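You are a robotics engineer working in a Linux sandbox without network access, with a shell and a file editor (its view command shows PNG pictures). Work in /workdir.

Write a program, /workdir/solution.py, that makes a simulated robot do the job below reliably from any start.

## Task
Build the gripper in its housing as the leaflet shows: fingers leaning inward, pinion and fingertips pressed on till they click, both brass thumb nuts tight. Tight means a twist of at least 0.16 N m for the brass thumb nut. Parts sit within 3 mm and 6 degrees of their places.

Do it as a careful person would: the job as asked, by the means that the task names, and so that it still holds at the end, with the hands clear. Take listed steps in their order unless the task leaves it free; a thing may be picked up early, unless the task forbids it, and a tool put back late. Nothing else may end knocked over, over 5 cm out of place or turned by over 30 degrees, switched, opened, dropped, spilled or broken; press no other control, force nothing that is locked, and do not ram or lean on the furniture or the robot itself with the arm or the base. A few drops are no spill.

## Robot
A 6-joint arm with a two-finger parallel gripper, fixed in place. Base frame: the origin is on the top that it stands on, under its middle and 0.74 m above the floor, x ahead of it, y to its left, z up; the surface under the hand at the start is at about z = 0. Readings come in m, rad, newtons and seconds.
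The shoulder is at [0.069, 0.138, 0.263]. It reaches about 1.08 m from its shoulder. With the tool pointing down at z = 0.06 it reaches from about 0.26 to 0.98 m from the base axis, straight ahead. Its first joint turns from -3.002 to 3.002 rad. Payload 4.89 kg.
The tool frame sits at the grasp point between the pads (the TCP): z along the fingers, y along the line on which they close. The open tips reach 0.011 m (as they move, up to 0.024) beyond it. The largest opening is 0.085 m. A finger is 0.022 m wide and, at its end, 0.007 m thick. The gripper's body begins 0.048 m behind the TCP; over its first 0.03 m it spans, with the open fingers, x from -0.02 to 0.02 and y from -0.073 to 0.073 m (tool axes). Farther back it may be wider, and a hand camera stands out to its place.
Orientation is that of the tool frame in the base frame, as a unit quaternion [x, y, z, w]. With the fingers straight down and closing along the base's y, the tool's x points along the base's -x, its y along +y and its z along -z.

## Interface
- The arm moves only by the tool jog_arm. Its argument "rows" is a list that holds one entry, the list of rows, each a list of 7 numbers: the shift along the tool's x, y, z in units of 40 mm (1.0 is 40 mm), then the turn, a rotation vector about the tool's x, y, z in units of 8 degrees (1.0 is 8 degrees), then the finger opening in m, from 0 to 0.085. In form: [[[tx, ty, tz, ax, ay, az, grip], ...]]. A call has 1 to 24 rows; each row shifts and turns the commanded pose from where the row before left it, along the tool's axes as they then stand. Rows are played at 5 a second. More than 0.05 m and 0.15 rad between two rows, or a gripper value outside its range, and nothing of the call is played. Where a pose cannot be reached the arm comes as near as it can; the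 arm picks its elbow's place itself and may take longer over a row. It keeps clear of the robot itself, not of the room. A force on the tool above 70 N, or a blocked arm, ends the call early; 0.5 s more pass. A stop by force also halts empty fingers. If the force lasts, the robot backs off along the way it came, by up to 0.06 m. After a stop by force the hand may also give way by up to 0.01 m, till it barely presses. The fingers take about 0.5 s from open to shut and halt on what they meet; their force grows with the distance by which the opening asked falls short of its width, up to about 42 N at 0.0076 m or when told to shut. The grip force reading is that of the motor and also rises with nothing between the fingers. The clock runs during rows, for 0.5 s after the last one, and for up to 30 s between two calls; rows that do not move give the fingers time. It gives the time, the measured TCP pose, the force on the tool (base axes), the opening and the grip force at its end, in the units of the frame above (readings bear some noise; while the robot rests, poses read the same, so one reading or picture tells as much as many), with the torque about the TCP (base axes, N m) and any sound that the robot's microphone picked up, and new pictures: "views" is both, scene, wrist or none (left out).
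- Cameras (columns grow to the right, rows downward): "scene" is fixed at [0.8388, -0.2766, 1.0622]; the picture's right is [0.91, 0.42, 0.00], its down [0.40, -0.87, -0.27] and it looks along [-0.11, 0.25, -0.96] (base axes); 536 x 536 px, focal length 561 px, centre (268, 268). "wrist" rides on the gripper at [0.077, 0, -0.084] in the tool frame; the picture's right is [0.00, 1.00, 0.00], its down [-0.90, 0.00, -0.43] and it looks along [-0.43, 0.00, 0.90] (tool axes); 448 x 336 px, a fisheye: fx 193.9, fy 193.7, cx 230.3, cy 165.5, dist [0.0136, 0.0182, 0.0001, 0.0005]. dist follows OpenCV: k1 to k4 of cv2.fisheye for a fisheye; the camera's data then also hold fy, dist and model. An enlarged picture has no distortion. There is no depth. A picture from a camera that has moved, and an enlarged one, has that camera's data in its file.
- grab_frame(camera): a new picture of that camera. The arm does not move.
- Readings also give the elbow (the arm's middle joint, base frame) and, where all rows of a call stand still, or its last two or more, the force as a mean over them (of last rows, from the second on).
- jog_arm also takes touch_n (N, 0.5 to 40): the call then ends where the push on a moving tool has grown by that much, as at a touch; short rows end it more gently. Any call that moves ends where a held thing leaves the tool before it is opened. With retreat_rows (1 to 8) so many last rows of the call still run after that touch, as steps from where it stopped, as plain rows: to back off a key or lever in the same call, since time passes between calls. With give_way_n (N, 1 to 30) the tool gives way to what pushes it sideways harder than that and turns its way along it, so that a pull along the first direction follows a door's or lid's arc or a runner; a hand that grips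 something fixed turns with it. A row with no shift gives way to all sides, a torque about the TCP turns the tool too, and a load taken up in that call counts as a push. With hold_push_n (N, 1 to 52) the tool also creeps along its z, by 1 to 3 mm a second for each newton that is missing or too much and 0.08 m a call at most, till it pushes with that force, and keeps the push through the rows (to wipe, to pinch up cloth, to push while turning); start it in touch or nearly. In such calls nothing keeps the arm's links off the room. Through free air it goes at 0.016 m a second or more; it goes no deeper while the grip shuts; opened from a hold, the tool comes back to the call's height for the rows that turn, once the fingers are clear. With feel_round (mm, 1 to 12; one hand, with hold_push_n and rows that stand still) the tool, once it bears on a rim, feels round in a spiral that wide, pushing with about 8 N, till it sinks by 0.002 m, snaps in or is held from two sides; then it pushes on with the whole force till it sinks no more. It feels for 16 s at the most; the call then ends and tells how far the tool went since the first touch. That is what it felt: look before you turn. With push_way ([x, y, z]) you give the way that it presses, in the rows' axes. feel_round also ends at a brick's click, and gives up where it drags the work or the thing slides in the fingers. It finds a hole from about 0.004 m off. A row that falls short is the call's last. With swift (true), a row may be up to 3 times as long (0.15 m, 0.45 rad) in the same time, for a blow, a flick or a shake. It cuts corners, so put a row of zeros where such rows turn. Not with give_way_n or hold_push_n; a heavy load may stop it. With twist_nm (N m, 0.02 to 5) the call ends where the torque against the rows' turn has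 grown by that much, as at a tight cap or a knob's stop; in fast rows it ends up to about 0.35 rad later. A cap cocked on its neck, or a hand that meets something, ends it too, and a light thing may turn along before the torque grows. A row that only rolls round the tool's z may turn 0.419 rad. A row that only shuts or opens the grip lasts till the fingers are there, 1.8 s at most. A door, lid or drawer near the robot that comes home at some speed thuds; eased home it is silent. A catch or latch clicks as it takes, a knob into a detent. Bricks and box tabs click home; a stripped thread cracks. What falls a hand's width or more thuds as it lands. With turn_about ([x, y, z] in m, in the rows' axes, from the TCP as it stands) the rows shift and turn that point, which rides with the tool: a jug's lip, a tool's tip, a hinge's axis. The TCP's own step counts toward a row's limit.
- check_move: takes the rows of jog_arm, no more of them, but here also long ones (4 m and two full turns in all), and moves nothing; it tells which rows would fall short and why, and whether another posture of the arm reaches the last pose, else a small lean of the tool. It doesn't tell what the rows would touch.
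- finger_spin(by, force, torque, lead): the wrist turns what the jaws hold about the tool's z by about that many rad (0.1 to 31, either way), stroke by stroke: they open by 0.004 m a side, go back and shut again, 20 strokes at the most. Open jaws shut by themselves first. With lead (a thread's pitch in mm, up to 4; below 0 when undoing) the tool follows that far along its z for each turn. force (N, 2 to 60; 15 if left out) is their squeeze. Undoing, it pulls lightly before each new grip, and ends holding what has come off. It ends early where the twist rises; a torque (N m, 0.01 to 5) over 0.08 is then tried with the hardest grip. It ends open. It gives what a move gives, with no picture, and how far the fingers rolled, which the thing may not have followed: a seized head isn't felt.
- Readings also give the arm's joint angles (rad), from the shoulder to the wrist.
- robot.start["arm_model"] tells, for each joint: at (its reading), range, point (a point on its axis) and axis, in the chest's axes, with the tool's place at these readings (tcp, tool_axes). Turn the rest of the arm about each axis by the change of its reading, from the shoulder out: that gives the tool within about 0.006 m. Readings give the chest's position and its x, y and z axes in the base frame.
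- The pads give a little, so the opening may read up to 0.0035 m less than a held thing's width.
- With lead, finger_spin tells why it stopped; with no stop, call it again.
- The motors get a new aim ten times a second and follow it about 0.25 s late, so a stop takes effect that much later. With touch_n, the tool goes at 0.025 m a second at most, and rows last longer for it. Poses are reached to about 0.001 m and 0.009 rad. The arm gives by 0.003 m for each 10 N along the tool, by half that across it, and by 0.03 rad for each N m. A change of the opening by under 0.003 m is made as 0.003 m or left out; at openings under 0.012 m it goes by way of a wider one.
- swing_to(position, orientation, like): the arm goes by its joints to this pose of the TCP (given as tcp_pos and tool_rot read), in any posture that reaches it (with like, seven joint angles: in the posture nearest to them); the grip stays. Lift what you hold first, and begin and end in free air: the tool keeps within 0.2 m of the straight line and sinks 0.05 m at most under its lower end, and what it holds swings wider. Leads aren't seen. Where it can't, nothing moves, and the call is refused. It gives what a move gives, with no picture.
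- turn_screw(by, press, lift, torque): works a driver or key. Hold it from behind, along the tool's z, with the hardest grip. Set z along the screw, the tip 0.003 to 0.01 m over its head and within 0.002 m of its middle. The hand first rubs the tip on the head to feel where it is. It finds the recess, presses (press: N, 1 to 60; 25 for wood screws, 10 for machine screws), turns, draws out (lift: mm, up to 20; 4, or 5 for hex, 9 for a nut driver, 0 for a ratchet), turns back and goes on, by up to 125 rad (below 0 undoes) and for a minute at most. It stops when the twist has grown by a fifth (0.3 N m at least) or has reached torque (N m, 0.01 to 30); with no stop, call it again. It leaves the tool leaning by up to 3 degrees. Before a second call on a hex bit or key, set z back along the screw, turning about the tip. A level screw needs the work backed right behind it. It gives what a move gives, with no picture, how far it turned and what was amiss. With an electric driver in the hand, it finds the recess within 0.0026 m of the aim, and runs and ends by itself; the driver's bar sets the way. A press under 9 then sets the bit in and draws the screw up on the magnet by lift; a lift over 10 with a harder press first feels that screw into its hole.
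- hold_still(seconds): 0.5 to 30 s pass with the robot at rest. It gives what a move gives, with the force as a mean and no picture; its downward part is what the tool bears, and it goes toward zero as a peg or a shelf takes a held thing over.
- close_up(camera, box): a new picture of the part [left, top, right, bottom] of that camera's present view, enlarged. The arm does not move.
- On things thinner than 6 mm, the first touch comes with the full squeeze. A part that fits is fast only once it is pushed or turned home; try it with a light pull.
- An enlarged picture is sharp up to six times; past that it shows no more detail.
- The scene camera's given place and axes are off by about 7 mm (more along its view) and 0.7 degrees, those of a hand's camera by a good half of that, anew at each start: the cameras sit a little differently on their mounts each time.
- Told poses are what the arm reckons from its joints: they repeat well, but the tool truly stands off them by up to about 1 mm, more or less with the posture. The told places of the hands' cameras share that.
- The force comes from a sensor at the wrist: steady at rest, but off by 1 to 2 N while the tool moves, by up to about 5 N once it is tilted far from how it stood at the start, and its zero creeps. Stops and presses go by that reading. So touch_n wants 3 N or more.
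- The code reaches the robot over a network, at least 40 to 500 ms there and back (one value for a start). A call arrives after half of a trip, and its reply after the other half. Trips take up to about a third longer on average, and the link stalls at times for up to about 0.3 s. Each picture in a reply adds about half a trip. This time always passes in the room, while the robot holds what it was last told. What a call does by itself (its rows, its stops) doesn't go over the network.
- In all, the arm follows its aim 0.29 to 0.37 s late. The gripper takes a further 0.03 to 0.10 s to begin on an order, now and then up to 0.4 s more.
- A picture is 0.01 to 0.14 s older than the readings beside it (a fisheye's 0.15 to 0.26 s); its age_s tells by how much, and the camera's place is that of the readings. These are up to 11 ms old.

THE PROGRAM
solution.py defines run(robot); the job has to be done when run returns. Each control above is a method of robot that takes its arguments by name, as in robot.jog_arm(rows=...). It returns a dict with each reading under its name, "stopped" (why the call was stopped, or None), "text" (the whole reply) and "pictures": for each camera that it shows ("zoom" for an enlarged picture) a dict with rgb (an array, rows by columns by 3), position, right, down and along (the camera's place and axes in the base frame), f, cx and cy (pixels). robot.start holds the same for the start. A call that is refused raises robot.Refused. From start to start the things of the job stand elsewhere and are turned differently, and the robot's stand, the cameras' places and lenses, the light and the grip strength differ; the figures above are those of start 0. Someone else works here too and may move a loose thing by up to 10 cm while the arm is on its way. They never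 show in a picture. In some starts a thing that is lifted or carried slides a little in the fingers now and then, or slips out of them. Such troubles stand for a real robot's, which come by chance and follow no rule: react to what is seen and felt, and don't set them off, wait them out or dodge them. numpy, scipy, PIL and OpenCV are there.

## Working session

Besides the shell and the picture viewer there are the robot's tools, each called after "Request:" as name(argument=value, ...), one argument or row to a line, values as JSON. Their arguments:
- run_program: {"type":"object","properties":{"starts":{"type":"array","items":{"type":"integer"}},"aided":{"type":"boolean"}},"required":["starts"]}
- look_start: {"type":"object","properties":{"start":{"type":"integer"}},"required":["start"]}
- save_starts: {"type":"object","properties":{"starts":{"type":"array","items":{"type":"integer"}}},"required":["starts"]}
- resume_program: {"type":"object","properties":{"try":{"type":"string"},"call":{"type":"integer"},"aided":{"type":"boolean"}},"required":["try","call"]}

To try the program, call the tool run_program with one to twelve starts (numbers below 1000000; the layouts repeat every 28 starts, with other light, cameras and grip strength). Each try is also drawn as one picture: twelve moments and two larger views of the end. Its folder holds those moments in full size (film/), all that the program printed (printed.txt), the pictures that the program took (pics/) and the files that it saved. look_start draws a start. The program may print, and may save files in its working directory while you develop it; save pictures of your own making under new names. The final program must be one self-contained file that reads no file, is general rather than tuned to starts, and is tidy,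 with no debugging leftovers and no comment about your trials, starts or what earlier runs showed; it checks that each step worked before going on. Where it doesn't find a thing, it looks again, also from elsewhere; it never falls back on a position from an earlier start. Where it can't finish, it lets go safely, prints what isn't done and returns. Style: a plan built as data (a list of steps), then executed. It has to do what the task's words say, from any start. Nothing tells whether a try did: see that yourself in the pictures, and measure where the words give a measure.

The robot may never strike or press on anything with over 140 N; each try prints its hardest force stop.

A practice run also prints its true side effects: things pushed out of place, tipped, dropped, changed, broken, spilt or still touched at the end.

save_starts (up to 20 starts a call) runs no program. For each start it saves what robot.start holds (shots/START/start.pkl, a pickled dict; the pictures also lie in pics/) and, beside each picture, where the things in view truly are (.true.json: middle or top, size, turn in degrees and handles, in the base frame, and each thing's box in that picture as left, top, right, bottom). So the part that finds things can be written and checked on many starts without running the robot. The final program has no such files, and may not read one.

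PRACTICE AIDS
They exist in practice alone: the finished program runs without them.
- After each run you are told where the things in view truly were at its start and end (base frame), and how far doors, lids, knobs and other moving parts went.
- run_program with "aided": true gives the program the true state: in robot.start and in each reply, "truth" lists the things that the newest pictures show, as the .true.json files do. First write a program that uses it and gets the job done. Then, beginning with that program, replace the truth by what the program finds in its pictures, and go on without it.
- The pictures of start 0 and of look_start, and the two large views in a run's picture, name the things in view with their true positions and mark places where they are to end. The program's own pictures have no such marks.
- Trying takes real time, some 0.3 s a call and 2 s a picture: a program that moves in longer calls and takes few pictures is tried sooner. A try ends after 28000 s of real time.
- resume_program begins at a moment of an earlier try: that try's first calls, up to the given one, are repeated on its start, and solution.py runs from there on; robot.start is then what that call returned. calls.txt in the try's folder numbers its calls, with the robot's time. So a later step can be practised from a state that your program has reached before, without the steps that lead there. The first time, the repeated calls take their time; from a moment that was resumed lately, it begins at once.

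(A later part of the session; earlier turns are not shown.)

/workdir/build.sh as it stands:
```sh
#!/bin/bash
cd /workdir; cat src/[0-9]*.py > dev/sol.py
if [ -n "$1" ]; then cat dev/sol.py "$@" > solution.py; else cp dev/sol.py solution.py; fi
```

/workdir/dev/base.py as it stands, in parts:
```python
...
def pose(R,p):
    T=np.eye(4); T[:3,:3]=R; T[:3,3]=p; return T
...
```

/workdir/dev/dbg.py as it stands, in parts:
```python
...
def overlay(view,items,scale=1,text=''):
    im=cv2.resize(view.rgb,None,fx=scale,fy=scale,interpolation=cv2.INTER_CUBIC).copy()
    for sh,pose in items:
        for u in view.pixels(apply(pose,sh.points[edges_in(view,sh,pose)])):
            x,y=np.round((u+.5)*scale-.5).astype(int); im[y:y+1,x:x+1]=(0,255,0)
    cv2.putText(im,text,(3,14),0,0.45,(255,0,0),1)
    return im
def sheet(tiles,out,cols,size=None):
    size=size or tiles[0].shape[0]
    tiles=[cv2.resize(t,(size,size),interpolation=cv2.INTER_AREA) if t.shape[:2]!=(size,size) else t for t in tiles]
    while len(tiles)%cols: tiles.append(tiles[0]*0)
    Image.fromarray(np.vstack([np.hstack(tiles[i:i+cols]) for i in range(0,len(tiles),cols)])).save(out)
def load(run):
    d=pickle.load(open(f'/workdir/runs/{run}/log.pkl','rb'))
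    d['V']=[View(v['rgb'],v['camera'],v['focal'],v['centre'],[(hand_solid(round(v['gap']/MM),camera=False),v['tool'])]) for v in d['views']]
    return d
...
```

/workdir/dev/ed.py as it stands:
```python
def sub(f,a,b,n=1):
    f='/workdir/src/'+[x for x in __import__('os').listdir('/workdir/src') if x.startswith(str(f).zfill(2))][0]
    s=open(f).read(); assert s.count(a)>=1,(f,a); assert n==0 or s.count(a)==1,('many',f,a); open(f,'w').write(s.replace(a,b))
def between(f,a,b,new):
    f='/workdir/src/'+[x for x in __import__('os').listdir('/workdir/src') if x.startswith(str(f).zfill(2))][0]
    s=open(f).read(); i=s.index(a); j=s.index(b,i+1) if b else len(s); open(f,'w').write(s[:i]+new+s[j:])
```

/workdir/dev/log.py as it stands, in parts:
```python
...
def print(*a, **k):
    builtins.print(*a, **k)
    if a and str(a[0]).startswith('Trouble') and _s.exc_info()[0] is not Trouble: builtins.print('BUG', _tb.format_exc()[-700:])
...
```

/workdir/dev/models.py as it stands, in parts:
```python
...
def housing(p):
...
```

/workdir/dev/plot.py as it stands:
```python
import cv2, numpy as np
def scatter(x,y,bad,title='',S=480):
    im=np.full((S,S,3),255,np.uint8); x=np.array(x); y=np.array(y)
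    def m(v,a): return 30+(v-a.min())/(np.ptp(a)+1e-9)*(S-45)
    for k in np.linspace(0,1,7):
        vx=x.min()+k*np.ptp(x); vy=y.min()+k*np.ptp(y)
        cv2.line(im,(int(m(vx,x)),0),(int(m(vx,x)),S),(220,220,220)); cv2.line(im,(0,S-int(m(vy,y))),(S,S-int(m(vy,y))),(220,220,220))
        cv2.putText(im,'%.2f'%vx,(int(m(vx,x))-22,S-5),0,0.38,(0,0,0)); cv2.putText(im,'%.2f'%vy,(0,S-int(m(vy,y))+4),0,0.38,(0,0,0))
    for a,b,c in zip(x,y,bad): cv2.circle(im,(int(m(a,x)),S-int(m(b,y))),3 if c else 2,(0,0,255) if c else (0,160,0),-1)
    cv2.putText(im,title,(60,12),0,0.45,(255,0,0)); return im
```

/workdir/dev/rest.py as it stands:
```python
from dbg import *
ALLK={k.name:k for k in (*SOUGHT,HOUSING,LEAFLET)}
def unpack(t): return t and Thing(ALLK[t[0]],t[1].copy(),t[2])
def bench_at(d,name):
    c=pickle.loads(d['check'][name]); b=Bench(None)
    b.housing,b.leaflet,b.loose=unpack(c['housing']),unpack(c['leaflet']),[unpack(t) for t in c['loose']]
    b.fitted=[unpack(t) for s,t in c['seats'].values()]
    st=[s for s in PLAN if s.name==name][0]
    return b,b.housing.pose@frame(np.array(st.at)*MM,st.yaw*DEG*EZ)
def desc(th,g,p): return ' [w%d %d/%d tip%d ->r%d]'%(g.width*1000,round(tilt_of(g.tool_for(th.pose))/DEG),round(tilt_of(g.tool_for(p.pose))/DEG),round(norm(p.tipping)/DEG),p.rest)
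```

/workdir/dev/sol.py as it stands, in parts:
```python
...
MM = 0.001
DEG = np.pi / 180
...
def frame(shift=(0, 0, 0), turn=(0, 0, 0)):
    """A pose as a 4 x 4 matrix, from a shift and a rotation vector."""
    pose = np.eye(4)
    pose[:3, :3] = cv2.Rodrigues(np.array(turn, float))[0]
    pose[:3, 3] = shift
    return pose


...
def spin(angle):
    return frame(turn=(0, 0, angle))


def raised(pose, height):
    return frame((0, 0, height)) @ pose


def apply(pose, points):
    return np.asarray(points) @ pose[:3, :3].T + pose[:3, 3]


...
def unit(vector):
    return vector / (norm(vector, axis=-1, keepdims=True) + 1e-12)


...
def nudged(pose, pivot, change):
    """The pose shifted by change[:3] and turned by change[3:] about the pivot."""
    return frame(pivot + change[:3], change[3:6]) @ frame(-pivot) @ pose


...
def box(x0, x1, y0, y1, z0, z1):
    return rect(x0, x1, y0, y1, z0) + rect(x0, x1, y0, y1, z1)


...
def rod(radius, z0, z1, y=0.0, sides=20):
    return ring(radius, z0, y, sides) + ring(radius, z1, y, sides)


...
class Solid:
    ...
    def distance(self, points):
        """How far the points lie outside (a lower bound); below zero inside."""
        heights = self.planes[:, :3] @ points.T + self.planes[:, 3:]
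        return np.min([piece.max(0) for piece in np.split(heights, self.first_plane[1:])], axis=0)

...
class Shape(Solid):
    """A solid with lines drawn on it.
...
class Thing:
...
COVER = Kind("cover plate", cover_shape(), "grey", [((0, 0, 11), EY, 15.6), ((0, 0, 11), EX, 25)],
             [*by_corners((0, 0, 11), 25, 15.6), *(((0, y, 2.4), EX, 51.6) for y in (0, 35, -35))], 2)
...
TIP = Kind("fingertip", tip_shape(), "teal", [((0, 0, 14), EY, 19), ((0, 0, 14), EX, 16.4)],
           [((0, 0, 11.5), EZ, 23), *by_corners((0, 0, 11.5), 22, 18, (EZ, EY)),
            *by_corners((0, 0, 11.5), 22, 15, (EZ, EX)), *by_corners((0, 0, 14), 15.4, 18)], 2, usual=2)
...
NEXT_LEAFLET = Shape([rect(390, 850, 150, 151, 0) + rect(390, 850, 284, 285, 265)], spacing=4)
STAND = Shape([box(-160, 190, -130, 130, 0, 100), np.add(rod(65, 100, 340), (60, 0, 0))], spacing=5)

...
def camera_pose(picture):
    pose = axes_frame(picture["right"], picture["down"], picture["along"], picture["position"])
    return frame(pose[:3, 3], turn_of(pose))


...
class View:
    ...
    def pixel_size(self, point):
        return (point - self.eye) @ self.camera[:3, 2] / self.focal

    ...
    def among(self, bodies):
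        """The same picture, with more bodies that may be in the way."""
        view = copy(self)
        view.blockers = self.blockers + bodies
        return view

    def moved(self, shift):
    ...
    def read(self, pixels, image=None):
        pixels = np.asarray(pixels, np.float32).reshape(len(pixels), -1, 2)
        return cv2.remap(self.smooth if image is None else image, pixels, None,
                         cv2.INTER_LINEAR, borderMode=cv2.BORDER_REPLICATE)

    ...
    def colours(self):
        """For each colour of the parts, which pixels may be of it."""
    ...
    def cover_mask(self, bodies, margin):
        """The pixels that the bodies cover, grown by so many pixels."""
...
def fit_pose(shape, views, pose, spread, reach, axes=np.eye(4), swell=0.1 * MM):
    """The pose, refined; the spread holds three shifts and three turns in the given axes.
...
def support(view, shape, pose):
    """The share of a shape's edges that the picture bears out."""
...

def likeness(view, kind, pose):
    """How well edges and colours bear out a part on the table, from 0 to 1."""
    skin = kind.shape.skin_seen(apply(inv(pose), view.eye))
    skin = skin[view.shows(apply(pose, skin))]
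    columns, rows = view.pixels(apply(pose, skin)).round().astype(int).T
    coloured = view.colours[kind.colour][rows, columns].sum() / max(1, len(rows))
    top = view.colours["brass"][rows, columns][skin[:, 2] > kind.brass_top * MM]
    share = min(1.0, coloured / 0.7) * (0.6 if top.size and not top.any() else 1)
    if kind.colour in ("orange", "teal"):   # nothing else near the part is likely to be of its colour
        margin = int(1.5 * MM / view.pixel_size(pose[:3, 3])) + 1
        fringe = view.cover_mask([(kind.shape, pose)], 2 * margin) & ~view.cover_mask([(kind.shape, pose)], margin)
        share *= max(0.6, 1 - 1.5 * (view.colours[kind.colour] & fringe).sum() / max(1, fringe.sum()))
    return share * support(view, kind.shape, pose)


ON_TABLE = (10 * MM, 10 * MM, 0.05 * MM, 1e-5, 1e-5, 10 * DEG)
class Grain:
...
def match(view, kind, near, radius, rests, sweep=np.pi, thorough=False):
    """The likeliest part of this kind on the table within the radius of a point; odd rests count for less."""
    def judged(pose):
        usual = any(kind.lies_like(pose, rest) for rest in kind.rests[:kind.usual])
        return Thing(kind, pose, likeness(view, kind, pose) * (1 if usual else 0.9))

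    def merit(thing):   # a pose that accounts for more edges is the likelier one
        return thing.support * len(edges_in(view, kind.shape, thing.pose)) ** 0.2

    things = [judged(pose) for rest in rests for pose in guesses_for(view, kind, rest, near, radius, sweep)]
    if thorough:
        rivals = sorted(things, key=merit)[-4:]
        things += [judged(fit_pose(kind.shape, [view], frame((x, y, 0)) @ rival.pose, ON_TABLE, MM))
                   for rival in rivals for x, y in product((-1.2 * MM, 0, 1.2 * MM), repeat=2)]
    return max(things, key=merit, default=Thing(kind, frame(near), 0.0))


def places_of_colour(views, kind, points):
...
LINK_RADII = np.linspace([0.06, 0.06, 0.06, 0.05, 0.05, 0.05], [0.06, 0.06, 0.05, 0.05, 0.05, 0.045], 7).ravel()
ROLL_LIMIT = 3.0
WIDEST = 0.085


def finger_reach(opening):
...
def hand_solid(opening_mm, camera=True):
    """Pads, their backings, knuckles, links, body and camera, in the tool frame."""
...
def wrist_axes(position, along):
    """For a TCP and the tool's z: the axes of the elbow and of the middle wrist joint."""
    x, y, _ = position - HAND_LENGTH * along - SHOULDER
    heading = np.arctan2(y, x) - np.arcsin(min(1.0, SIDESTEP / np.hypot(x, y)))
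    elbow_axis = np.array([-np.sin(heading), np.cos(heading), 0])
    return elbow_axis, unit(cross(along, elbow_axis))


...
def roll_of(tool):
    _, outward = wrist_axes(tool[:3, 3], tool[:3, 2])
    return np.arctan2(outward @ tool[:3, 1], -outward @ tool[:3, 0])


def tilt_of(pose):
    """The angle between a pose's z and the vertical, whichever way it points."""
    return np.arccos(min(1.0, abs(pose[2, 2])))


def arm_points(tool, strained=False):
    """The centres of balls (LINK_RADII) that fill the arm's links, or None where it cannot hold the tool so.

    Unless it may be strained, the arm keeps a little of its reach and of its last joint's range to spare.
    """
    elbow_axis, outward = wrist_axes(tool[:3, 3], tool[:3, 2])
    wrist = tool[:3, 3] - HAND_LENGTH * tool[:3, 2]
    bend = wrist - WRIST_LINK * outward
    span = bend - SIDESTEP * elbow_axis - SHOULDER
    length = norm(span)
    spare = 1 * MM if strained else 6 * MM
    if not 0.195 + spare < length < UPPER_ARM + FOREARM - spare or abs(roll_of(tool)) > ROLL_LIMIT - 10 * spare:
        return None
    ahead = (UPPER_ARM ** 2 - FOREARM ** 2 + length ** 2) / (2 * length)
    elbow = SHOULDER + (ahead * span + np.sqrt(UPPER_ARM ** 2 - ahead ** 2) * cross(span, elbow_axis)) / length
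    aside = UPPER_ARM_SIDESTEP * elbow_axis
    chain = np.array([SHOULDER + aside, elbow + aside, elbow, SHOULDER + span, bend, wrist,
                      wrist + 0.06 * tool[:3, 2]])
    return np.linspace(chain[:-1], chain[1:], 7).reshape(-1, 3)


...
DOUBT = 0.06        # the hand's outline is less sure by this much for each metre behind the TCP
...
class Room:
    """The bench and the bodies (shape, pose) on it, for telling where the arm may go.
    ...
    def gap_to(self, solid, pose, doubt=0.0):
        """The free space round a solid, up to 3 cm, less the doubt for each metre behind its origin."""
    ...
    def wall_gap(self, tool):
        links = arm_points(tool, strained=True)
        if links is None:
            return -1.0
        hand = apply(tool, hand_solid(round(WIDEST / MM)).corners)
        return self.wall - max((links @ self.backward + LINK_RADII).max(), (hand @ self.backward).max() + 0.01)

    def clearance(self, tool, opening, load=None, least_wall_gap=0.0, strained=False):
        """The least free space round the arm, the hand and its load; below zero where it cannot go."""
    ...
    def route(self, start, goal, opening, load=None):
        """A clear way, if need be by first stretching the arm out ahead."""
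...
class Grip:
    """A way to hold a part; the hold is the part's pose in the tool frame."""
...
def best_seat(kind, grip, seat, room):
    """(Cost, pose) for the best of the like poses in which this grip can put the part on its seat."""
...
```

View /tmp/m.png

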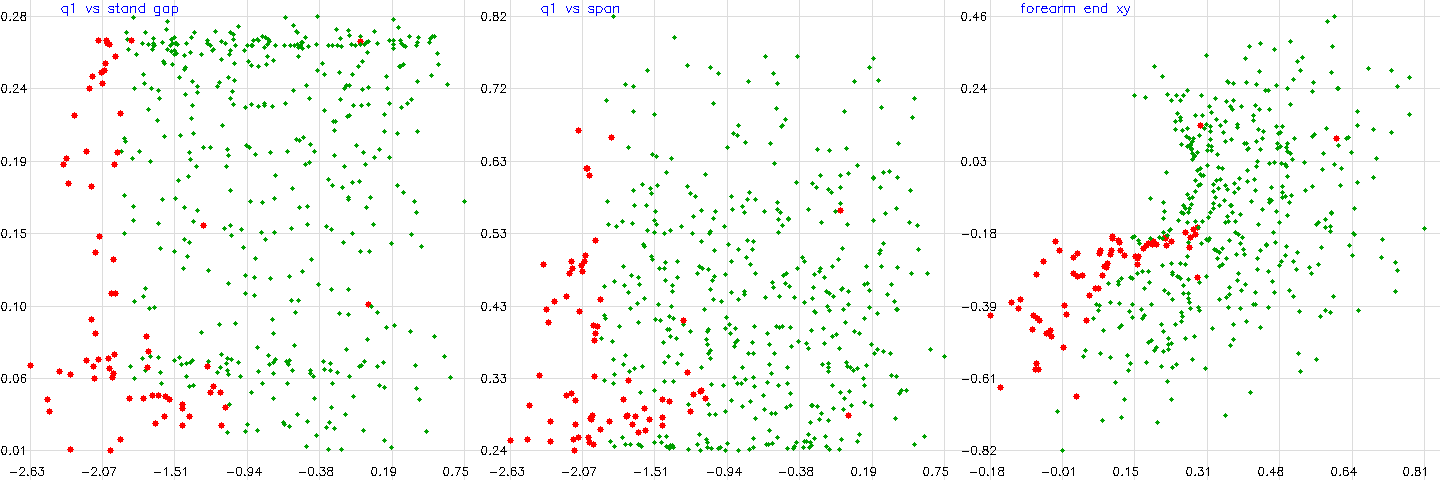

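```bash
cd /workdir/dev && cat > cmdata.py <<'EOF'
from rest import *
import re,glob
def samples():
    S=[]
    for r in ('039_start63','040_start63'):
        for T,n,t in pickle.load(open(f'/workdir/runs/{r}/cm.pkl','rb')):
            m=re.search(r'row (\d+)',t); S.append((T,n,int(m[1]) if m else 0,float(re.search(r'short by ([\d.]+\d)',t)[1]) if m else 0))
    return S
EOF
cat > /tmp/a.py <<'EOF'
from cmdata import *
from plot import *
room = Room(frame((3, 0, 0)), []); room.wall = 9
R=[]
for T,n,first,short in samples():
    L=arm_points(T,True); d=(room.tree.query(L)[0]-LINK_RADII).reshape(7,6).min(0)
    e,o=wrist_axes(T[:3,3],T[:3,2]); q1=np.arctan2(-e[0],e[1])
    if q1<-1.86: continue
    fore=L.reshape(7,6,3)[:,2:3].reshape(-1,3); hd=hand_solid(30).distance(apply(inv(T),fore))-0.055
    q5=np.degrees(np.arccos(T[:3,2]@e))
    R.append((first,hd.min(),q5,d[2:].min(),*L[-4],*L[-3]))
    if first: print('tilt %.0f q1 %.2f q5 %.0f roll %.1f'%(tilt_of(T)/DEG,q1,q5,roll_of(T)),'stand',(d[2:]*1000).round(),'fore end',L[-4].round(2),'bend',L[-3].round(2),'hand-arm %.0f'%(hd.min()*1000),n,first,short)
R=np.array(R); bad=R[:,0]>0; near=R[:,3]<0.12
cv2.imwrite('/tmp/m1.png',np.hstack([scatter(R[k,i],R[k,j],bad[k],t) for i,j,t,k in ((1,3,'hand-arm vs stand gap',R[:,0]>=0),(4,5,'forearm end xy',near&(R[:,6]<0.22)),(5,6,'forearm end yz',near&(R[:,4]<0.25)))]))
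runs=['040_start63','040_start62','040_start0']
ims=[cv2.resize(cv2.imread(sorted(glob.glob(f'../runs/{r}/pics/*wrist*.png'))[-1]),(480,360)) for r in runs]
cv2.imwrite('/tmp/m.png',np.vstack([cv2.imread('/tmp/m1.png'),np.hstack(ims)]))
EOF
timeout 100 python -c "exec(open('/tmp/a.py').read())"
```

```text
tilt 45 q1 -1.45 q5 91 roll -2.0 stand [ 48.  37.  40. 138.] fore end [ 0.09 -0.21  0.16] bend [ 0.22 -0.19  0.16] hand-arm 36 5 5 0.01
tilt 45 q1 -1.86 q5 65 roll 2.0 stand [ 44.  44.  77. 172.] fore end [-0.   -0.21  0.15] bend [ 0.13 -0.25  0.15] hand-arm 63 5 5 0.014
tilt 55 q1 -1.59 q5 106 roll -0.6 stand [ 32.  32.  34. 119.] fore end [ 0.06 -0.21  0.11] bend [ 0.19 -0.21  0.11] hand-arm 14 6 6 0.038
tilt 55 q1 -1.45 q5 53 roll 0.7 stand [ 53.  40.  42. 133.] fore end [ 0.09 -0.23  0.12] bend [ 0.22 -0.22  0.12] hand-arm 87 6 6 0.03
tilt 55 q1 -1.84 q5 106 roll -0.4 stand [267. 471. 505. 493.] fore end [-0.11 -0.62  0.27] bend [ 0.02 -0.66  0.27] hand-arm 26 6 4 0.073
tilt 45 q1 -1.58 q5 80 roll -0.1 stand [ 45.  45.  45. 145.] fore end [ 0.06 -0.2   0.16] bend [ 0.19 -0.2   0.16] hand-arm 31 5 5 0.009
tilt 45 q1 -1.45 q5 84 roll 2.8 stand [ 39.  26.  29. 126.] fore end [ 0.09 -0.21  0.13] bend [ 0.22 -0.2   0.13] hand-arm 48 5 5 0.025
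tilt 65 q1 0.00 q5 155 roll -2.2 stand [103. 124. 160. 236.] fore end [0.3  0.   0.34] bend [0.3  0.13 0.34] hand-arm -12 9 9 0.034
tilt 45 q1 -1.73 q5 130 roll 1.9 stand [ 83.  83. 100. 196.] fore end [ 0.02 -0.23  0.18] bend [ 0.16 -0.25  0.18] hand-arm 17 5 2 0.018
tilt 55 q1 -1.55 q5 137 roll -2.7 stand [ 45.  43.  43. 142.] fore end [ 0.06 -0.21  0.14] bend [ 0.2  -0.21  0.14] hand-arm -2 6 6 0.019
tilt 55 q1 -1.71 q5 118 roll -0.2 stand [ 73.  73.  92. 169.] fore end [ 0.02 -0.25  0.1 ] bend [ 0.16 -0.27  0.1 ] hand-arm 21 6 6 0.033
tilt 55 q1 -1.39 q5 69 roll -0.1 stand [ 49.  32.  37. 124.] fore end [ 0.1  -0.23  0.12] bend [ 0.23 -0.2   0.12] hand-arm 54 6 6 0.029
tilt 55 q1 -1.75 q5 117 roll 2.1 stand [ 43.  43.  67. 148.] fore end [ 0.02 -0.22  0.11] bend [ 0.15 -0.25  0.11] hand-arm 12 6 6 0.038
tilt 55 q1 -1.15 q5 106 roll 2.0 stand [ 47.  27.  53. 129.] fore end [ 0.16 -0.23  0.11] bend [ 0.28 -0.17  0.11] hand-arm 30 6 6 0.03
tilt 45 q1 -1.21 q5 82 roll -1.4 stand [ 70.  51.  67. 157.] fore end [ 0.15 -0.24  0.15] bend [ 0.28 -0.19  0.15] hand-arm 58 5 5 0.013
tilt 55 q1 -1.68 q5 93 roll 0.6 stand [ 45.  45.  57. 152.] fore end [ 0.04 -0.21  0.15] bend [ 0.17 -0.22  0.15] hand-arm 37 6 6 0.011
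tilt 55 q1 -1.66 q5 41 roll 1.3 stand [ 28.  28.  39. 137.] fore end [ 0.04 -0.2   0.12] bend [ 0.18 -0.22  0.12] hand-arm 107 6 6 0.032
tilt 55 q1 -1.72 q5 75 roll 1.5 stand [ 63.  63.  81. 174.] fore end [ 0.03 -0.23  0.16] bend [ 0.16 -0.25  0.16] hand-arm 41 6 6 0.007
tilt 65 q1 -1.28 q5 155 roll -2.3 stand [169. 152. 157. 255.] fore end [ 0.16 -0.35  0.12] bend [ 0.29 -0.31  0.12] hand-arm -12 7 7 0.036
tilt 65 q1 -0.07 q5 153 roll 1.0 stand [267. 368. 376. 453.] fore end [ 0.6  -0.04  0.19] bend [0.61 0.1  0.19] hand-arm -9 8 8 0.039
tilt 55 q1 -1.25 q5 93 roll 1.0 stand [ 84.  64.  74. 151.] fore end [ 0.15 -0.26  0.11] bend [ 0.27 -0.22  0.11] hand-arm 25 6 6 0.02
tilt 65 q1 -1.15 q5 79 roll 1.8 stand [ 65.  47.  69. 148.] fore end [ 0.17 -0.24  0.14] bend [ 0.29 -0.18  0.14] hand-arm 48 6 6 0.011
tilt 45 q1 -1.11 q5 64 roll -0.8 stand [ 54.  38.  65. 151.] fore end [ 0.17 -0.22  0.14] bend [ 0.29 -0.16  0.14] hand-arm 66 5 5 0.012
tilt 65 q1 -1.23 q5 153 roll -1.4 stand [ 64.  47.  61. 112.] fore end [ 0.14 -0.22  0.16] bend [ 0.27 -0.18  0.16] hand-arm -3 10 10 0.007
tilt 55 q1 -1.63 q5 131 roll 2.3 stand [ 46.  46.  52. 152.] fore end [ 0.05 -0.2   0.16] bend [ 0.18 -0.21  0.16] hand-arm 11 6 6 0.006
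tilt 45 q1 -0.95 q5 66 roll 0.4 stand [ 20.  13.  66. 140.] fore end [ 0.18 -0.17  0.16] bend [ 0.29 -0.09  0.16] hand-arm 61 5 5 0.003
tilt 65 q1 -1.20 q5 155 roll 1.1 stand [ 58.  46.  63. 111.] fore end [ 0.13 -0.19  0.19] bend [ 0.26 -0.15  0.19] hand-arm -11 7 7 0.041
tilt 65 q1 0.27 q5 154 roll -2.5 stand [205. 193. 196. 261.] fore end [0.42 0.1  0.22] bend [0.38 0.23 0.22] hand-arm -18 8 8 0.038
tilt 65 q1 -1.62 q5 45 roll 1.5 stand [ 80.  80.  87. 165.] fore end [ 0.05 -0.26  0.11] bend [ 0.18 -0.27  0.11] hand-arm 101 7 7 0.02
tilt 65 q1 0.42 q5 155 roll 1.2 stand [270. 412. 417. 504.] fore end [0.63 0.25 0.21] bend [0.57 0.38 0.21] hand-arm -13 7 7 0.04
tilt 65 q1 -1.22 q5 154 roll 1.8 stand [ 50.  31.  48. 133.] fore end [ 0.14 -0.22  0.14] bend [ 0.27 -0.18  0.14] hand-arm -10 7 7 0.021
tilt 55 q1 -1.02 q5 136 roll -2.2 stand [ 23.  12.  59. 118.] fore end [ 0.17 -0.18  0.15] bend [ 0.28 -0.11  0.15] hand-arm 10 6 6 0.009
tilt 55 q1 -1.43 q5 140 roll 0.1 stand [ 44.  30.  33. 131.] fore end [ 0.09 -0.22  0.13] bend [ 0.22 -0.2   0.13] hand-arm 3 7 7 0.032
tilt 65 q1 -1.77 q5 101 roll 0.1 stand [ 19.  19.  45. 120.] fore end [ 0.02 -0.2   0.11] bend [ 0.15 -0.22  0.11] hand-arm 29 7 7 0.037
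tilt 65 q1 -1.35 q5 155 roll -1.5 stand [141. 125. 129. 212.] fore end [ 0.13 -0.3   0.19] bend [ 0.26 -0.27  0.19] hand-arm -7 7 7 0.017
tilt 65 q1 -1.31 q5 28 roll 2.3 stand [ 48.  27.  38. 125.] fore end [ 0.12 -0.23  0.09] bend [ 0.25 -0.19  0.09] hand-arm 126 7 7 0.048
tilt 65 q1 -1.42 q5 75 roll 2.6 stand [ 80.  65.  67. 140.] fore end [ 0.1  -0.26  0.11] bend [ 0.23 -0.24  0.11] hand-arm 54 7 7 0.019
tilt 65 q1 -0.36 q5 150 roll 1.3 stand [266. 402. 440. 473.] fore end [ 0.61 -0.2   0.25] bend [ 0.66 -0.08  0.25] hand-arm -10 9 9 0.017
```

View /tmp/m.png

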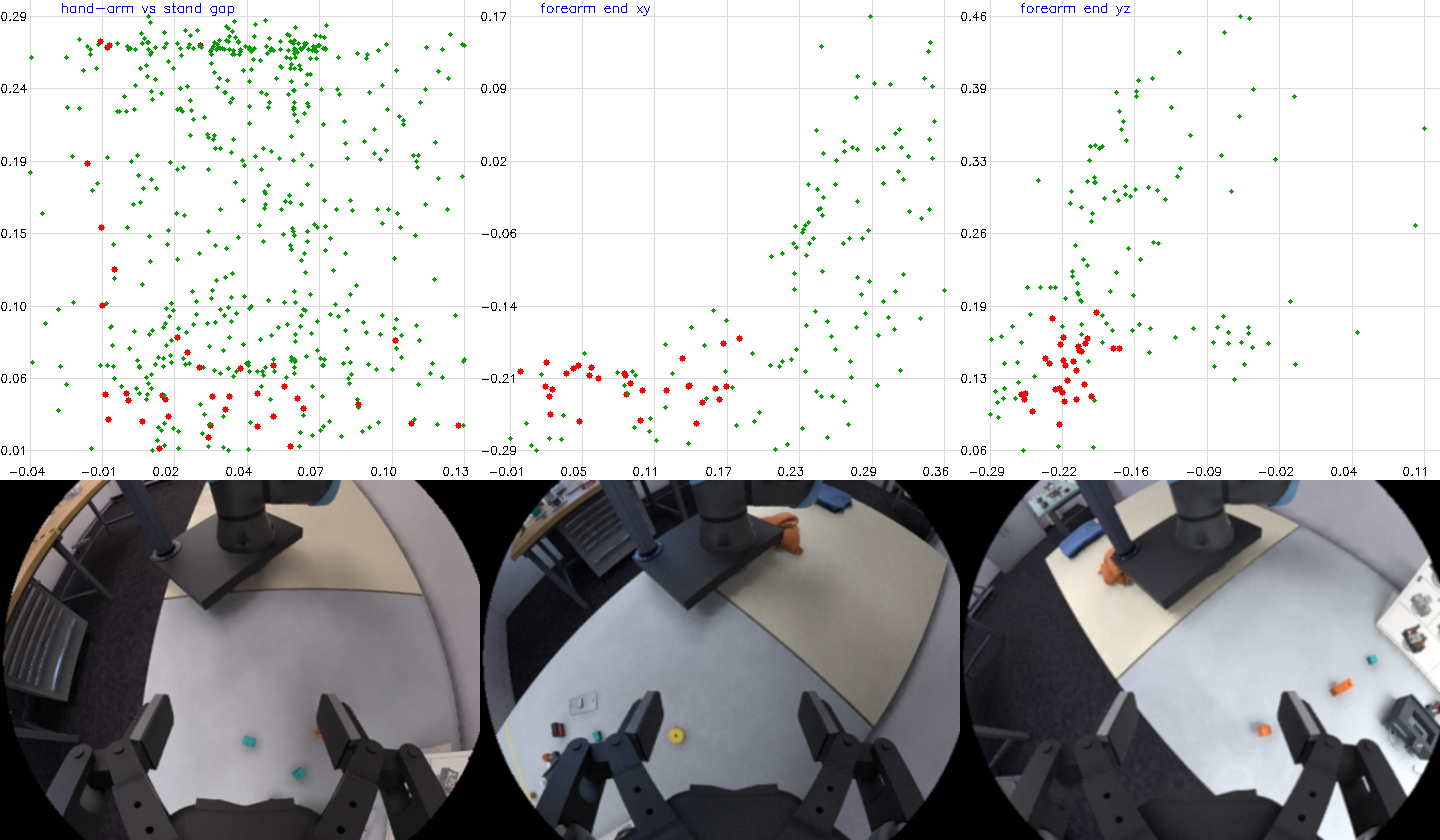

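```bash
cd /workdir/dev && cat > /tmp/a.py <<'EOF'
from cmdata import *
f=sorted(glob.glob('../runs/040_start0/pics/*wrist*.png'))[-1]; c=json.load(open(f[:-4]+'.json')); print({k:v for k,v in c.items()})
im=cv2.imread(f); cv2.imwrite('/tmp/m.png',cv2.resize(cv2.convertScaleAbs(im[:150,90:320],alpha=1.8),None,fx=5,fy=5,interpolation=cv2.INTER_CUBIC))
EOF
timeout 100 python -c "exec(open('/tmp/a.py').read())"
```

```text
{'position': [0.4357, -0.2949, 0.4435], 'right': [0.6867, 0.7161, -0.1245], 'down': [0.6427, -0.6783, -0.3561], 'along': [-0.3395, 0.1645, -0.9261], 'f': 193.9, 'cx': 230.3, 'cy': 165.5, 'fy': 193.7, 'dist': [0.0136, 0.0182, 0.0001, 0.0005], 'model': 'fisheye', 'age_s': 0.176}
```

View /tmp/m.png

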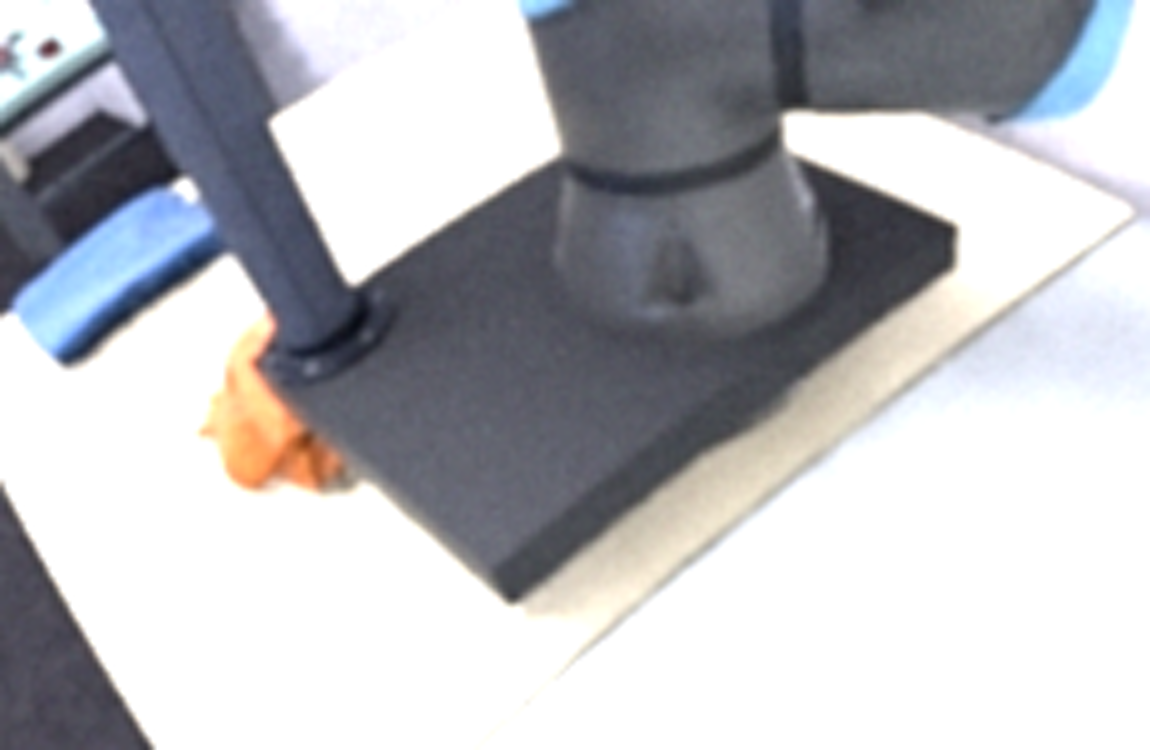

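```bash
cd /workdir/dev && cat > /tmp/a.py <<'EOF'
from cmdata import *
f=sorted(glob.glob('../runs/040_start0/pics/*wrist*.png'))[-1]; c=json.load(open(f[:-4]+'.json'))
K=np.array([[c['f'],0,c['cx']],[0,c['fy'],c['cy']],[0,0,1]]); C=camera_pose(c)
for n,p in dict(frontR=(497,570),frontL=(957,228),backR=(262,365),mast=(320,335),foot=(690,255)).items():
    u=cv2.fisheye.undistortPoints(np.array([[[90+p[0]/5,p[1]/5]]],float),K,np.array(c['dist']))[0,0]
    r=C[:3,:3]@[*u,1]; print(n,(C[:3,3]+r*(0.1-C[2,3])/r[2])*1000)
import sol
S=samples()
for ymin in (-200,-210,-220):
  for mast in (None,(-75,-180)):
    P=[box(-110,170,ymin,130,0,100), np.add(rod(65, 100, 340), (60, 0, 0))]
    if mast: P.append(np.add(rod(25,100,900),(*mast,0)))
    sol.STAND=Shape(P,spacing=5)
    room = Room(frame((3, 0, 0)), []); room.wall = 9
    missed=[];lost=0
    for T,n,first,short in S:
        e,o=wrist_axes(T[:3,3],T[:3,2]); q1=np.arctan2(-e[0],e[1]); q5=np.degrees(np.arccos(T[:3,2]@e))
        ok=room.clearance(T,0.03,strained=True)>0 and q5<146 and q1>-1.9
        if ok and first: missed.append('%d/%d q1 %.2f c %.0f'%(first,n,q1,room.clearance(T,0.03,strained=True)*1000))
        if not ok and not first: lost+=1
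    print(ymin,mast,'lost',lost,missed)
EOF
timeout 300 python -c "exec(open('/tmp/a.py').read())"
```

```text
frontR [ 149.37 -211.26  100.  ]
frontL [147.54 130.72 100.  ]
backR [-111.74 -210.13  100.  ]
mast [ -98.13 -171.62  100.  ]
foot [ 47.82   8.02 100.  ]
-200 None lost 29 ['4/6 q1 -1.84 c 23', '2/5 q1 -1.73 c 18', '6/6 q1 -1.72 c 4', '6/6 q1 -1.63 c 3', '7/7 q1 -1.62 c 1']
-200 (-75, -180) lost 35 ['4/6 q1 -1.84 c 23', '2/5 q1 -1.73 c 18', '6/6 q1 -1.72 c 4', '6/6 q1 -1.63 c 3', '7/7 q1 -1.62 c 1']
-210 None lost 32 ['4/6 q1 -1.84 c 23', '2/5 q1 -1.73 c 18', '6/6 q1 -1.72 c 1', '6/6 q1 -1.63 c 4']
-210 (-75, -180) lost 38 ['4/6 q1 -1.84 c 23', '2/5 q1 -1.73 c 18', '6/6 q1 -1.72 c 1', '6/6 q1 -1.63 c 4']
-220 None lost 34 ['4/6 q1 -1.84 c 23', '2/5 q1 -1.73 c 18', '6/6 q1 -1.63 c 4']
-220 (-75, -180) lost 40 ['4/6 q1 -1.84 c 23', '2/5 q1 -1.73 c 18', '6/6 q1 -1.63 c 4']
```

```bash
cd /workdir/dev && cat > /tmp/e1.py <<'EOF'
from ed import *
sub(20,"STAND = Shape([box(-160, 190, -130, 130, 0, 100), np.add(rod(65, 100, 340), (60, 0, 0))], spacing=5)",
"""
# The robot's own stand, in the base frame.
STAND = Shape([box(-110, 175, -230, 130, 0, 105), np.add(rod(65, 100, 340), (60, 0, 0))], spacing=5)""")
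sub(40,"ROLL_LIMIT = 3.0\n","""ROLL_LIMIT = 3.0
HEADING_LIMIT = 1.88    # farther round, the arm meets the mast on its stand
BEND_LIMIT = 2.55       # with the wrist bent farther, the hand meets the forearm
""")
sub(40,"""        return None
    ahead = (UPPER""","""        return None
    if elbow_axis[1] < np.cos(HEADING_LIMIT) or tool[:3, 2] @ elbow_axis < np.cos(BEND_LIMIT):
        return None
    ahead = (UPPER""")
EOF
python -c "exec(open('/tmp/e1.py').read())"; cd ..; ./build.sh; cd dev; grep -n -B3 -A3 "no clear way" ../runs/038_start66/full.txt | cut -c1-150
cat > /tmp/a.py <<'EOF'
from rest import *
for run in ('038_start63','038_start66'):
    d=load(run); b,place=bench_at(d,'cover plate')
    i=[i for i,m in enumerate(d['views']) if m['step']=='cover plate' and 'after' in m][0]; m=d['views'][i]
    b.loose=[t for t in b.loose if t.kind is not COVER]; held=Thing(COVER,m['after']); room=b.room(); start=m['tool']
    print(run,'start in housing frame',apply(inv(b.housing.pose),start[:3,3]),'leaflet',apply(inv(b.housing.pose),b.leaflet.pose[:3,3]),'roll',roll_of(start))
    g=Grip(held.pose,0.0156,0.026,0); _,twin=best_seat(COVER,g,place,room)
    goal=raised(twin,0.0125+0.018)@inv(held.pose)
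    print(' free start',room.clearance(start,0.016,held,strained=True),'goal',room.clearance(goal,0.016,held,strained=True),'roll',roll_of(goal),'route',room.route(start,goal,0.016,held) is not None)
    for h in (0,0.02,0.04,0.06,0.1,0.15,0.2,0.25):
        T=raised(start,h); L=arm_points(T,True)
        print('  up',h,'%.1f'%(1000*room.clearance(T,0.016,held,strained=True)),'hand %.1f'%(1000*room.gap_to(hand_solid(16),T,DOUBT)),'load %.1f'%(1000*room.gap_to(COVER.shape,T@held.pose)),'wall %.0f'%(1000*room.wall_gap(T)), 'goal up %.1f'%(1000*room.clearance(raised(goal,h),0.016,held,strained=True)))
EOF
timeout 300 python -c "exec(open('/tmp/a.py').read())"
```

```text
47-== cover plate call 175 t 349.5 cpu 96
48-   inspect cover plate q 0.93 -> 0.91 [ 728. -263.    8.] up 1.00 pic 80
49-   took w16 tilt 0 [-0.22 -0.03  0.37  0.   -0.   -0.06] q 0.73 gap 16.0 pic 82
50:Trouble: there is no clear way for the arm.
51-   SLID [-0.65  0.06  0.14 -0.   -4.65  0.05] q 0.62 gap 16.0 pic 84
52-   #193 jog_arm {'touch_n': 3} | stopped in row 6: the force on the tool changed by as much as was asked | {} z 34.8 F [0.0, -0.8, -0.4] gap 16.0
53-   inspect cover plate q 0.86 -> 0.75 [ 538. -212.    8.] up 1.00 pic 86
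038_start63 start in housing frame [-0.02  0.11  0.08] leaflet [0.03 0.18 0.  ] roll -0.9867621585466826
 free start 0.008242860148141774 goal 0.01789999778163967 roll 0.0028227970055765606 route False
  up 0 8.2 hand 17.8 load 8.2 wall 195 goal up 17.9
  up 0.02 6.7 hand 26.0 load 6.7 wall 195 goal up 24.5
  up 0.04 9.7 hand 29.2 load 9.7 wall 195 goal up 24.5
  up 0.06 19.2 hand 30.0 load 19.2 wall 195 goal up 24.5
  up 0.1 23.5 hand 30.0 load 30.0 wall 195 goal up 24.5
  up 0.15 23.5 hand 30.0 load 30.0 wall 195 goal up 24.5
  up 0.2 23.5 hand 30.0 load 30.0 wall 195 goal up 24.5
  up 0.25 23.5 hand 30.0 load 30.0 wall 195 goal up 24.5
038_start66 start in housing frame [-0.01  0.1   0.08] leaflet [-0.02  0.17 -0.  ] roll -0.8709462305609423
 free start 0.008502145730701478 goal 0.017899999271763847 roll 0.07246426465795672 route False
  up 0 8.5 hand 16.3 load 8.5 wall 205 goal up 17.9
  up 0.02 0.1 hand 18.4 load 0.1 wall 205 goal up 23.8
  up 0.04 9.4 hand 24.3 load 9.4 wall 205 goal up 23.8
  up 0.06 19.0 hand 30.0 load 19.0 wall 205 goal up 23.8
  up 0.1 23.7 hand 30.0 load 30.0 wall 205 goal up 23.8
  up 0.15 23.7 hand 30.0 load 30.0 wall 205 goal up 23.8
  up 0.2 23.7 hand 30.0 load 30.0 wall 205 goal up 23.8
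  up 0.25 23.7 hand 30.0 load 30.0 wall 205 goal up 23.8
```

```bash
cd /workdir/dev && cat > t28.py <<'EOF'
from rest import *
import glob,os
T=[]
def iou(v,kind,p):
    m=v.cover_mask([(kind.shape,p)],0); near=v.cover_mask([(kind.shape,p)],25); c=v.colours[kind.colour]&near
    return (m&c).sum()/(m|c).sum()
for f in sorted(glob.glob('../runs/0[23]*/log.pkl')):
    run=f.split('/')[2]
    if int(run[:3])<26: continue
    try: d=load(run)
    except Exception as e: continue
    for i,m in enumerate(d['views']):
        if m['tag'].startswith('inspect') and m.get('found') and m['found'][0]=='fingertip' and abs(m['found'][1][2,2])>0.9:
            v=d['V'][i]; th=unpack(m['found']); o=[]
            for q in (0,1):
                P=[fit_pose(TIP.shape,[v],frame((x*MM,y*MM,0))@th.pose@spin(q*np.pi/2),ON_TABLE,1.5*MM) for x,y in product((-1.2,0,1.2),repeat=2)]
                p=max(P,key=lambda p:likeness(v,TIP,p)); o+= [likeness(v,TIP,p),iou(v,TIP,p)]
                if q==0 and len(T)<18: T.append(overlay(v,[(TIP.shape,p)],text=f'{run} {i}'))
            print(run,i,'slant %.2f'%np.arccos(unit(v.eye-th.middle)[2]),'found %.2f iou %.2f | turned %.2f iou %.2f'%tuple(o))
sheet(T,'/tmp/m.png',6,230)
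EOF
timeout 500 python t28.py
```

```text
027_start21 141 slant 0.01 found 0.90 iou 0.95 | turned 0.51 iou 0.78
029_start30 153 slant 0.20 found 0.75 iou 0.96 | turned 0.47 iou 0.78
029_start30 181 slant 0.22 found 0.79 iou 0.96 | turned 0.61 iou 0.80
030_start45 155 slant 0.19 found 0.80 iou 0.96 | turned 0.50 iou 0.78
030_start45 179 slant 0.19 found 0.81 iou 0.96 | turned 0.54 iou 0.79
036_start30 47 slant 0.19 found 0.78 iou 0.96 | turned 0.43 iou 0.77
037_start57 163 slant 0.17 found 0.86 iou 0.97 | turned 0.51 iou 0.77
037_start57 181 slant 0.20 found 0.77 iou 0.97 | turned 0.58 iou 0.79
037_start59 181 slant 0.20 found 0.90 iou 0.97 | turned 0.50 iou 0.78
037_start59 202 slant 0.21 found 0.70 iou 0.97 | turned 0.58 iou 0.79
037_start60 157 slant 0.17 found 0.81 iou 0.97 | turned 0.43 iou 0.78
037_start60 184 slant 0.19 found 0.82 iou 0.98 | turned 0.58 iou 0.80
037_start61 205 slant 0.20 found 0.74 iou 0.96 | turned 0.53 iou 0.79
037_start61 211 slant 0.20 found 0.88 iou 0.96 | turned 0.53 iou 0.76
037_start61 217 slant 0.20 found 0.76 iou 0.96 | turned 0.51 iou 0.79
037_start61 236 slant 0.20 found 0.75 iou 0.96 | turned 0.50 iou 0.77
038_start62 179 slant 0.19 found 0.76 iou 0.97 | turned 0.56 iou 0.79
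038_start62 207 slant 0.19 found 0.87 iou 0.97 | turned 0.49 iou 0.78
038_start65 169 slant 0.33 found 0.62 iou 0.81 | turned 0.71 iou 0.95
038_start65 205 slant 0.21 found 0.79 iou 0.96 | turned 0.57 iou 0.78
038_start66 163 slant 0.20 found 0.79 iou 0.96 | turned 0.56 iou 0.79
038_start66 181 slant 0.20 found 0.80 iou 0.95 | turned 0.41 iou 0.78
```

View /tmp/m.png

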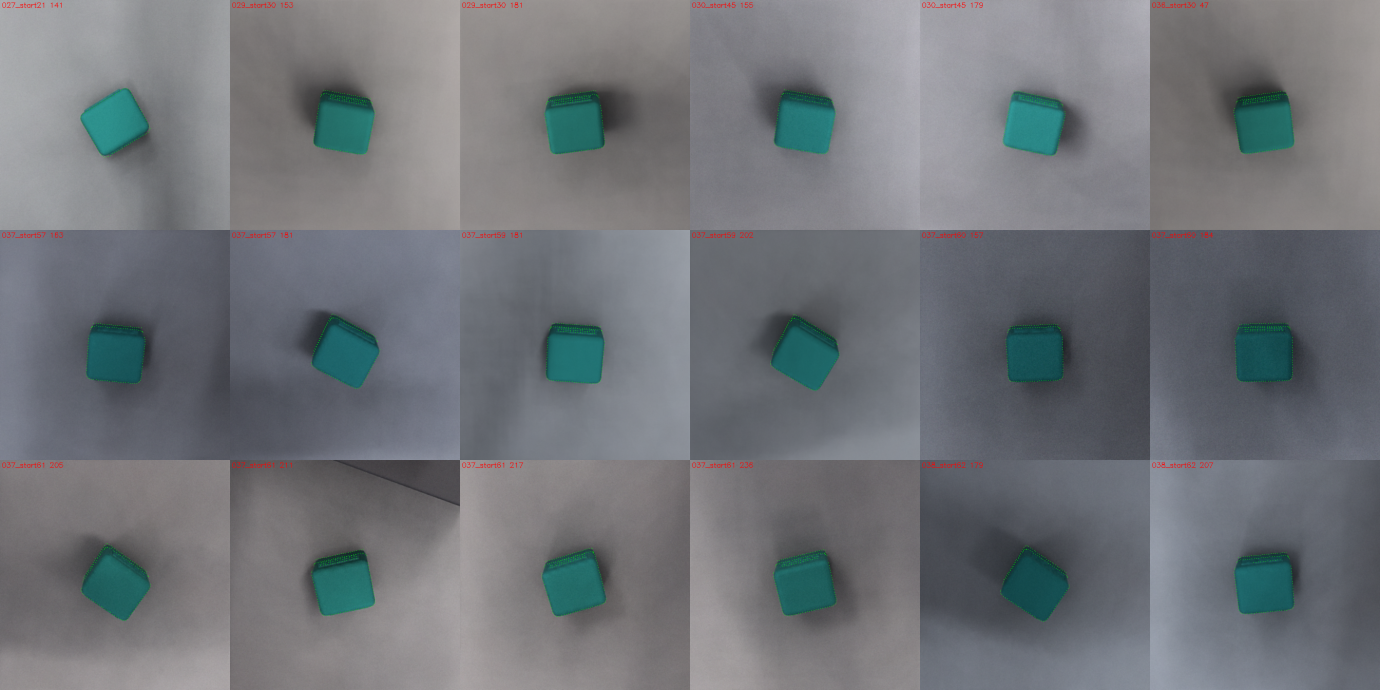

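```bash
cd /workdir/dev && cp sol.py sol_old.py && cat > /tmp/e1.py <<'EOF'
from ed import *
between(30,'''    if kind.colour in ("orange", "teal"):''','''    return share * support(view''','''    if kind.colour in ("orange", "teal"):   # nothing else near the part is likely to be of its colour
        share *= np.clip(silhouette_match(view, kind, pose) / 0.92, 0.75, 1) ** 2
''')
sub(30,'''def likeness(view, kind, pose):''','''def silhouette_match(view, kind, pose):
    """How far a part's silhouette and the patch of its colour are the same, from 0 to 1."""
    body = [(kind.shape, pose)]
    near = view.cover_mask(body, int(3 * MM / view.pixel_size(pose[:3, 3])) + 1) & ~view.blocked
    covered, coloured = view.cover_mask(body, 0)[near], view.colours[kind.colour][near]
    return (covered & coloured).sum() / max(1, (covered | coloured).sum())


def likeness(view, kind, pose):''')
sub(30,'''        view.blockers = self.blockers + bodies
        return view
''','''        view.blockers = self.blockers + bodies
        return view
''')
sub(30,'''        rivals = sorted(things, key=merit)[-4:]
        things += [judged(fit_pose(kind.shape, [view], frame((x, y, 0)) @ rival.pose, ON_TABLE, MM))
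                   for rival in rivals for x, y in product((-1.2 * MM, 0, 1.2 * MM), repeat=2)]
''','''        rivals = sorted(things, key=merit)[-4:]
        turns = [(rival, 0) for rival in rivals] + [(rival, np.pi / 2) for rival in rivals[-2:]]
        for (rival, turn), x, y in product(turns, *[(-1.2 * MM, 0, 1.2 * MM)] * 2):
            pose = nudged(rival.pose, rival.middle, (x, y, 0, 0, 0, turn))
            things.append(judged(fit_pose(kind.shape, [view], pose, ON_TABLE, MM)))
''')
EOF
python -c "exec(open('/tmp/e1.py').read())"; grep -n "cover_mask" ../src/*.py
```

```text
../src/30_vision.py:118:    def cover_mask(self, bodies, margin):
../src/30_vision.py:212:    near = view.cover_mask(body, int(3 * MM / view.pixel_size(pose[:3, 3])) + 1) & ~view.blocked
../src/30_vision.py:213:    covered, coloured = view.cover_mask(body, 0)[near], view.colours[kind.colour][near]
../src/30_vision.py:372:    free = ~view.cover_mask(view.blockers, 4)
../src/70_bench.py:221:        evidence = (view.colours[colour] & ~view.colours["black"] & ~view.cover_mask(alike + view.blockers, 2)
../src/70_bench.py:222:                    & view.cover_mask([self.housing.body], 0 if kind.colour == "grey" else 12))
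```

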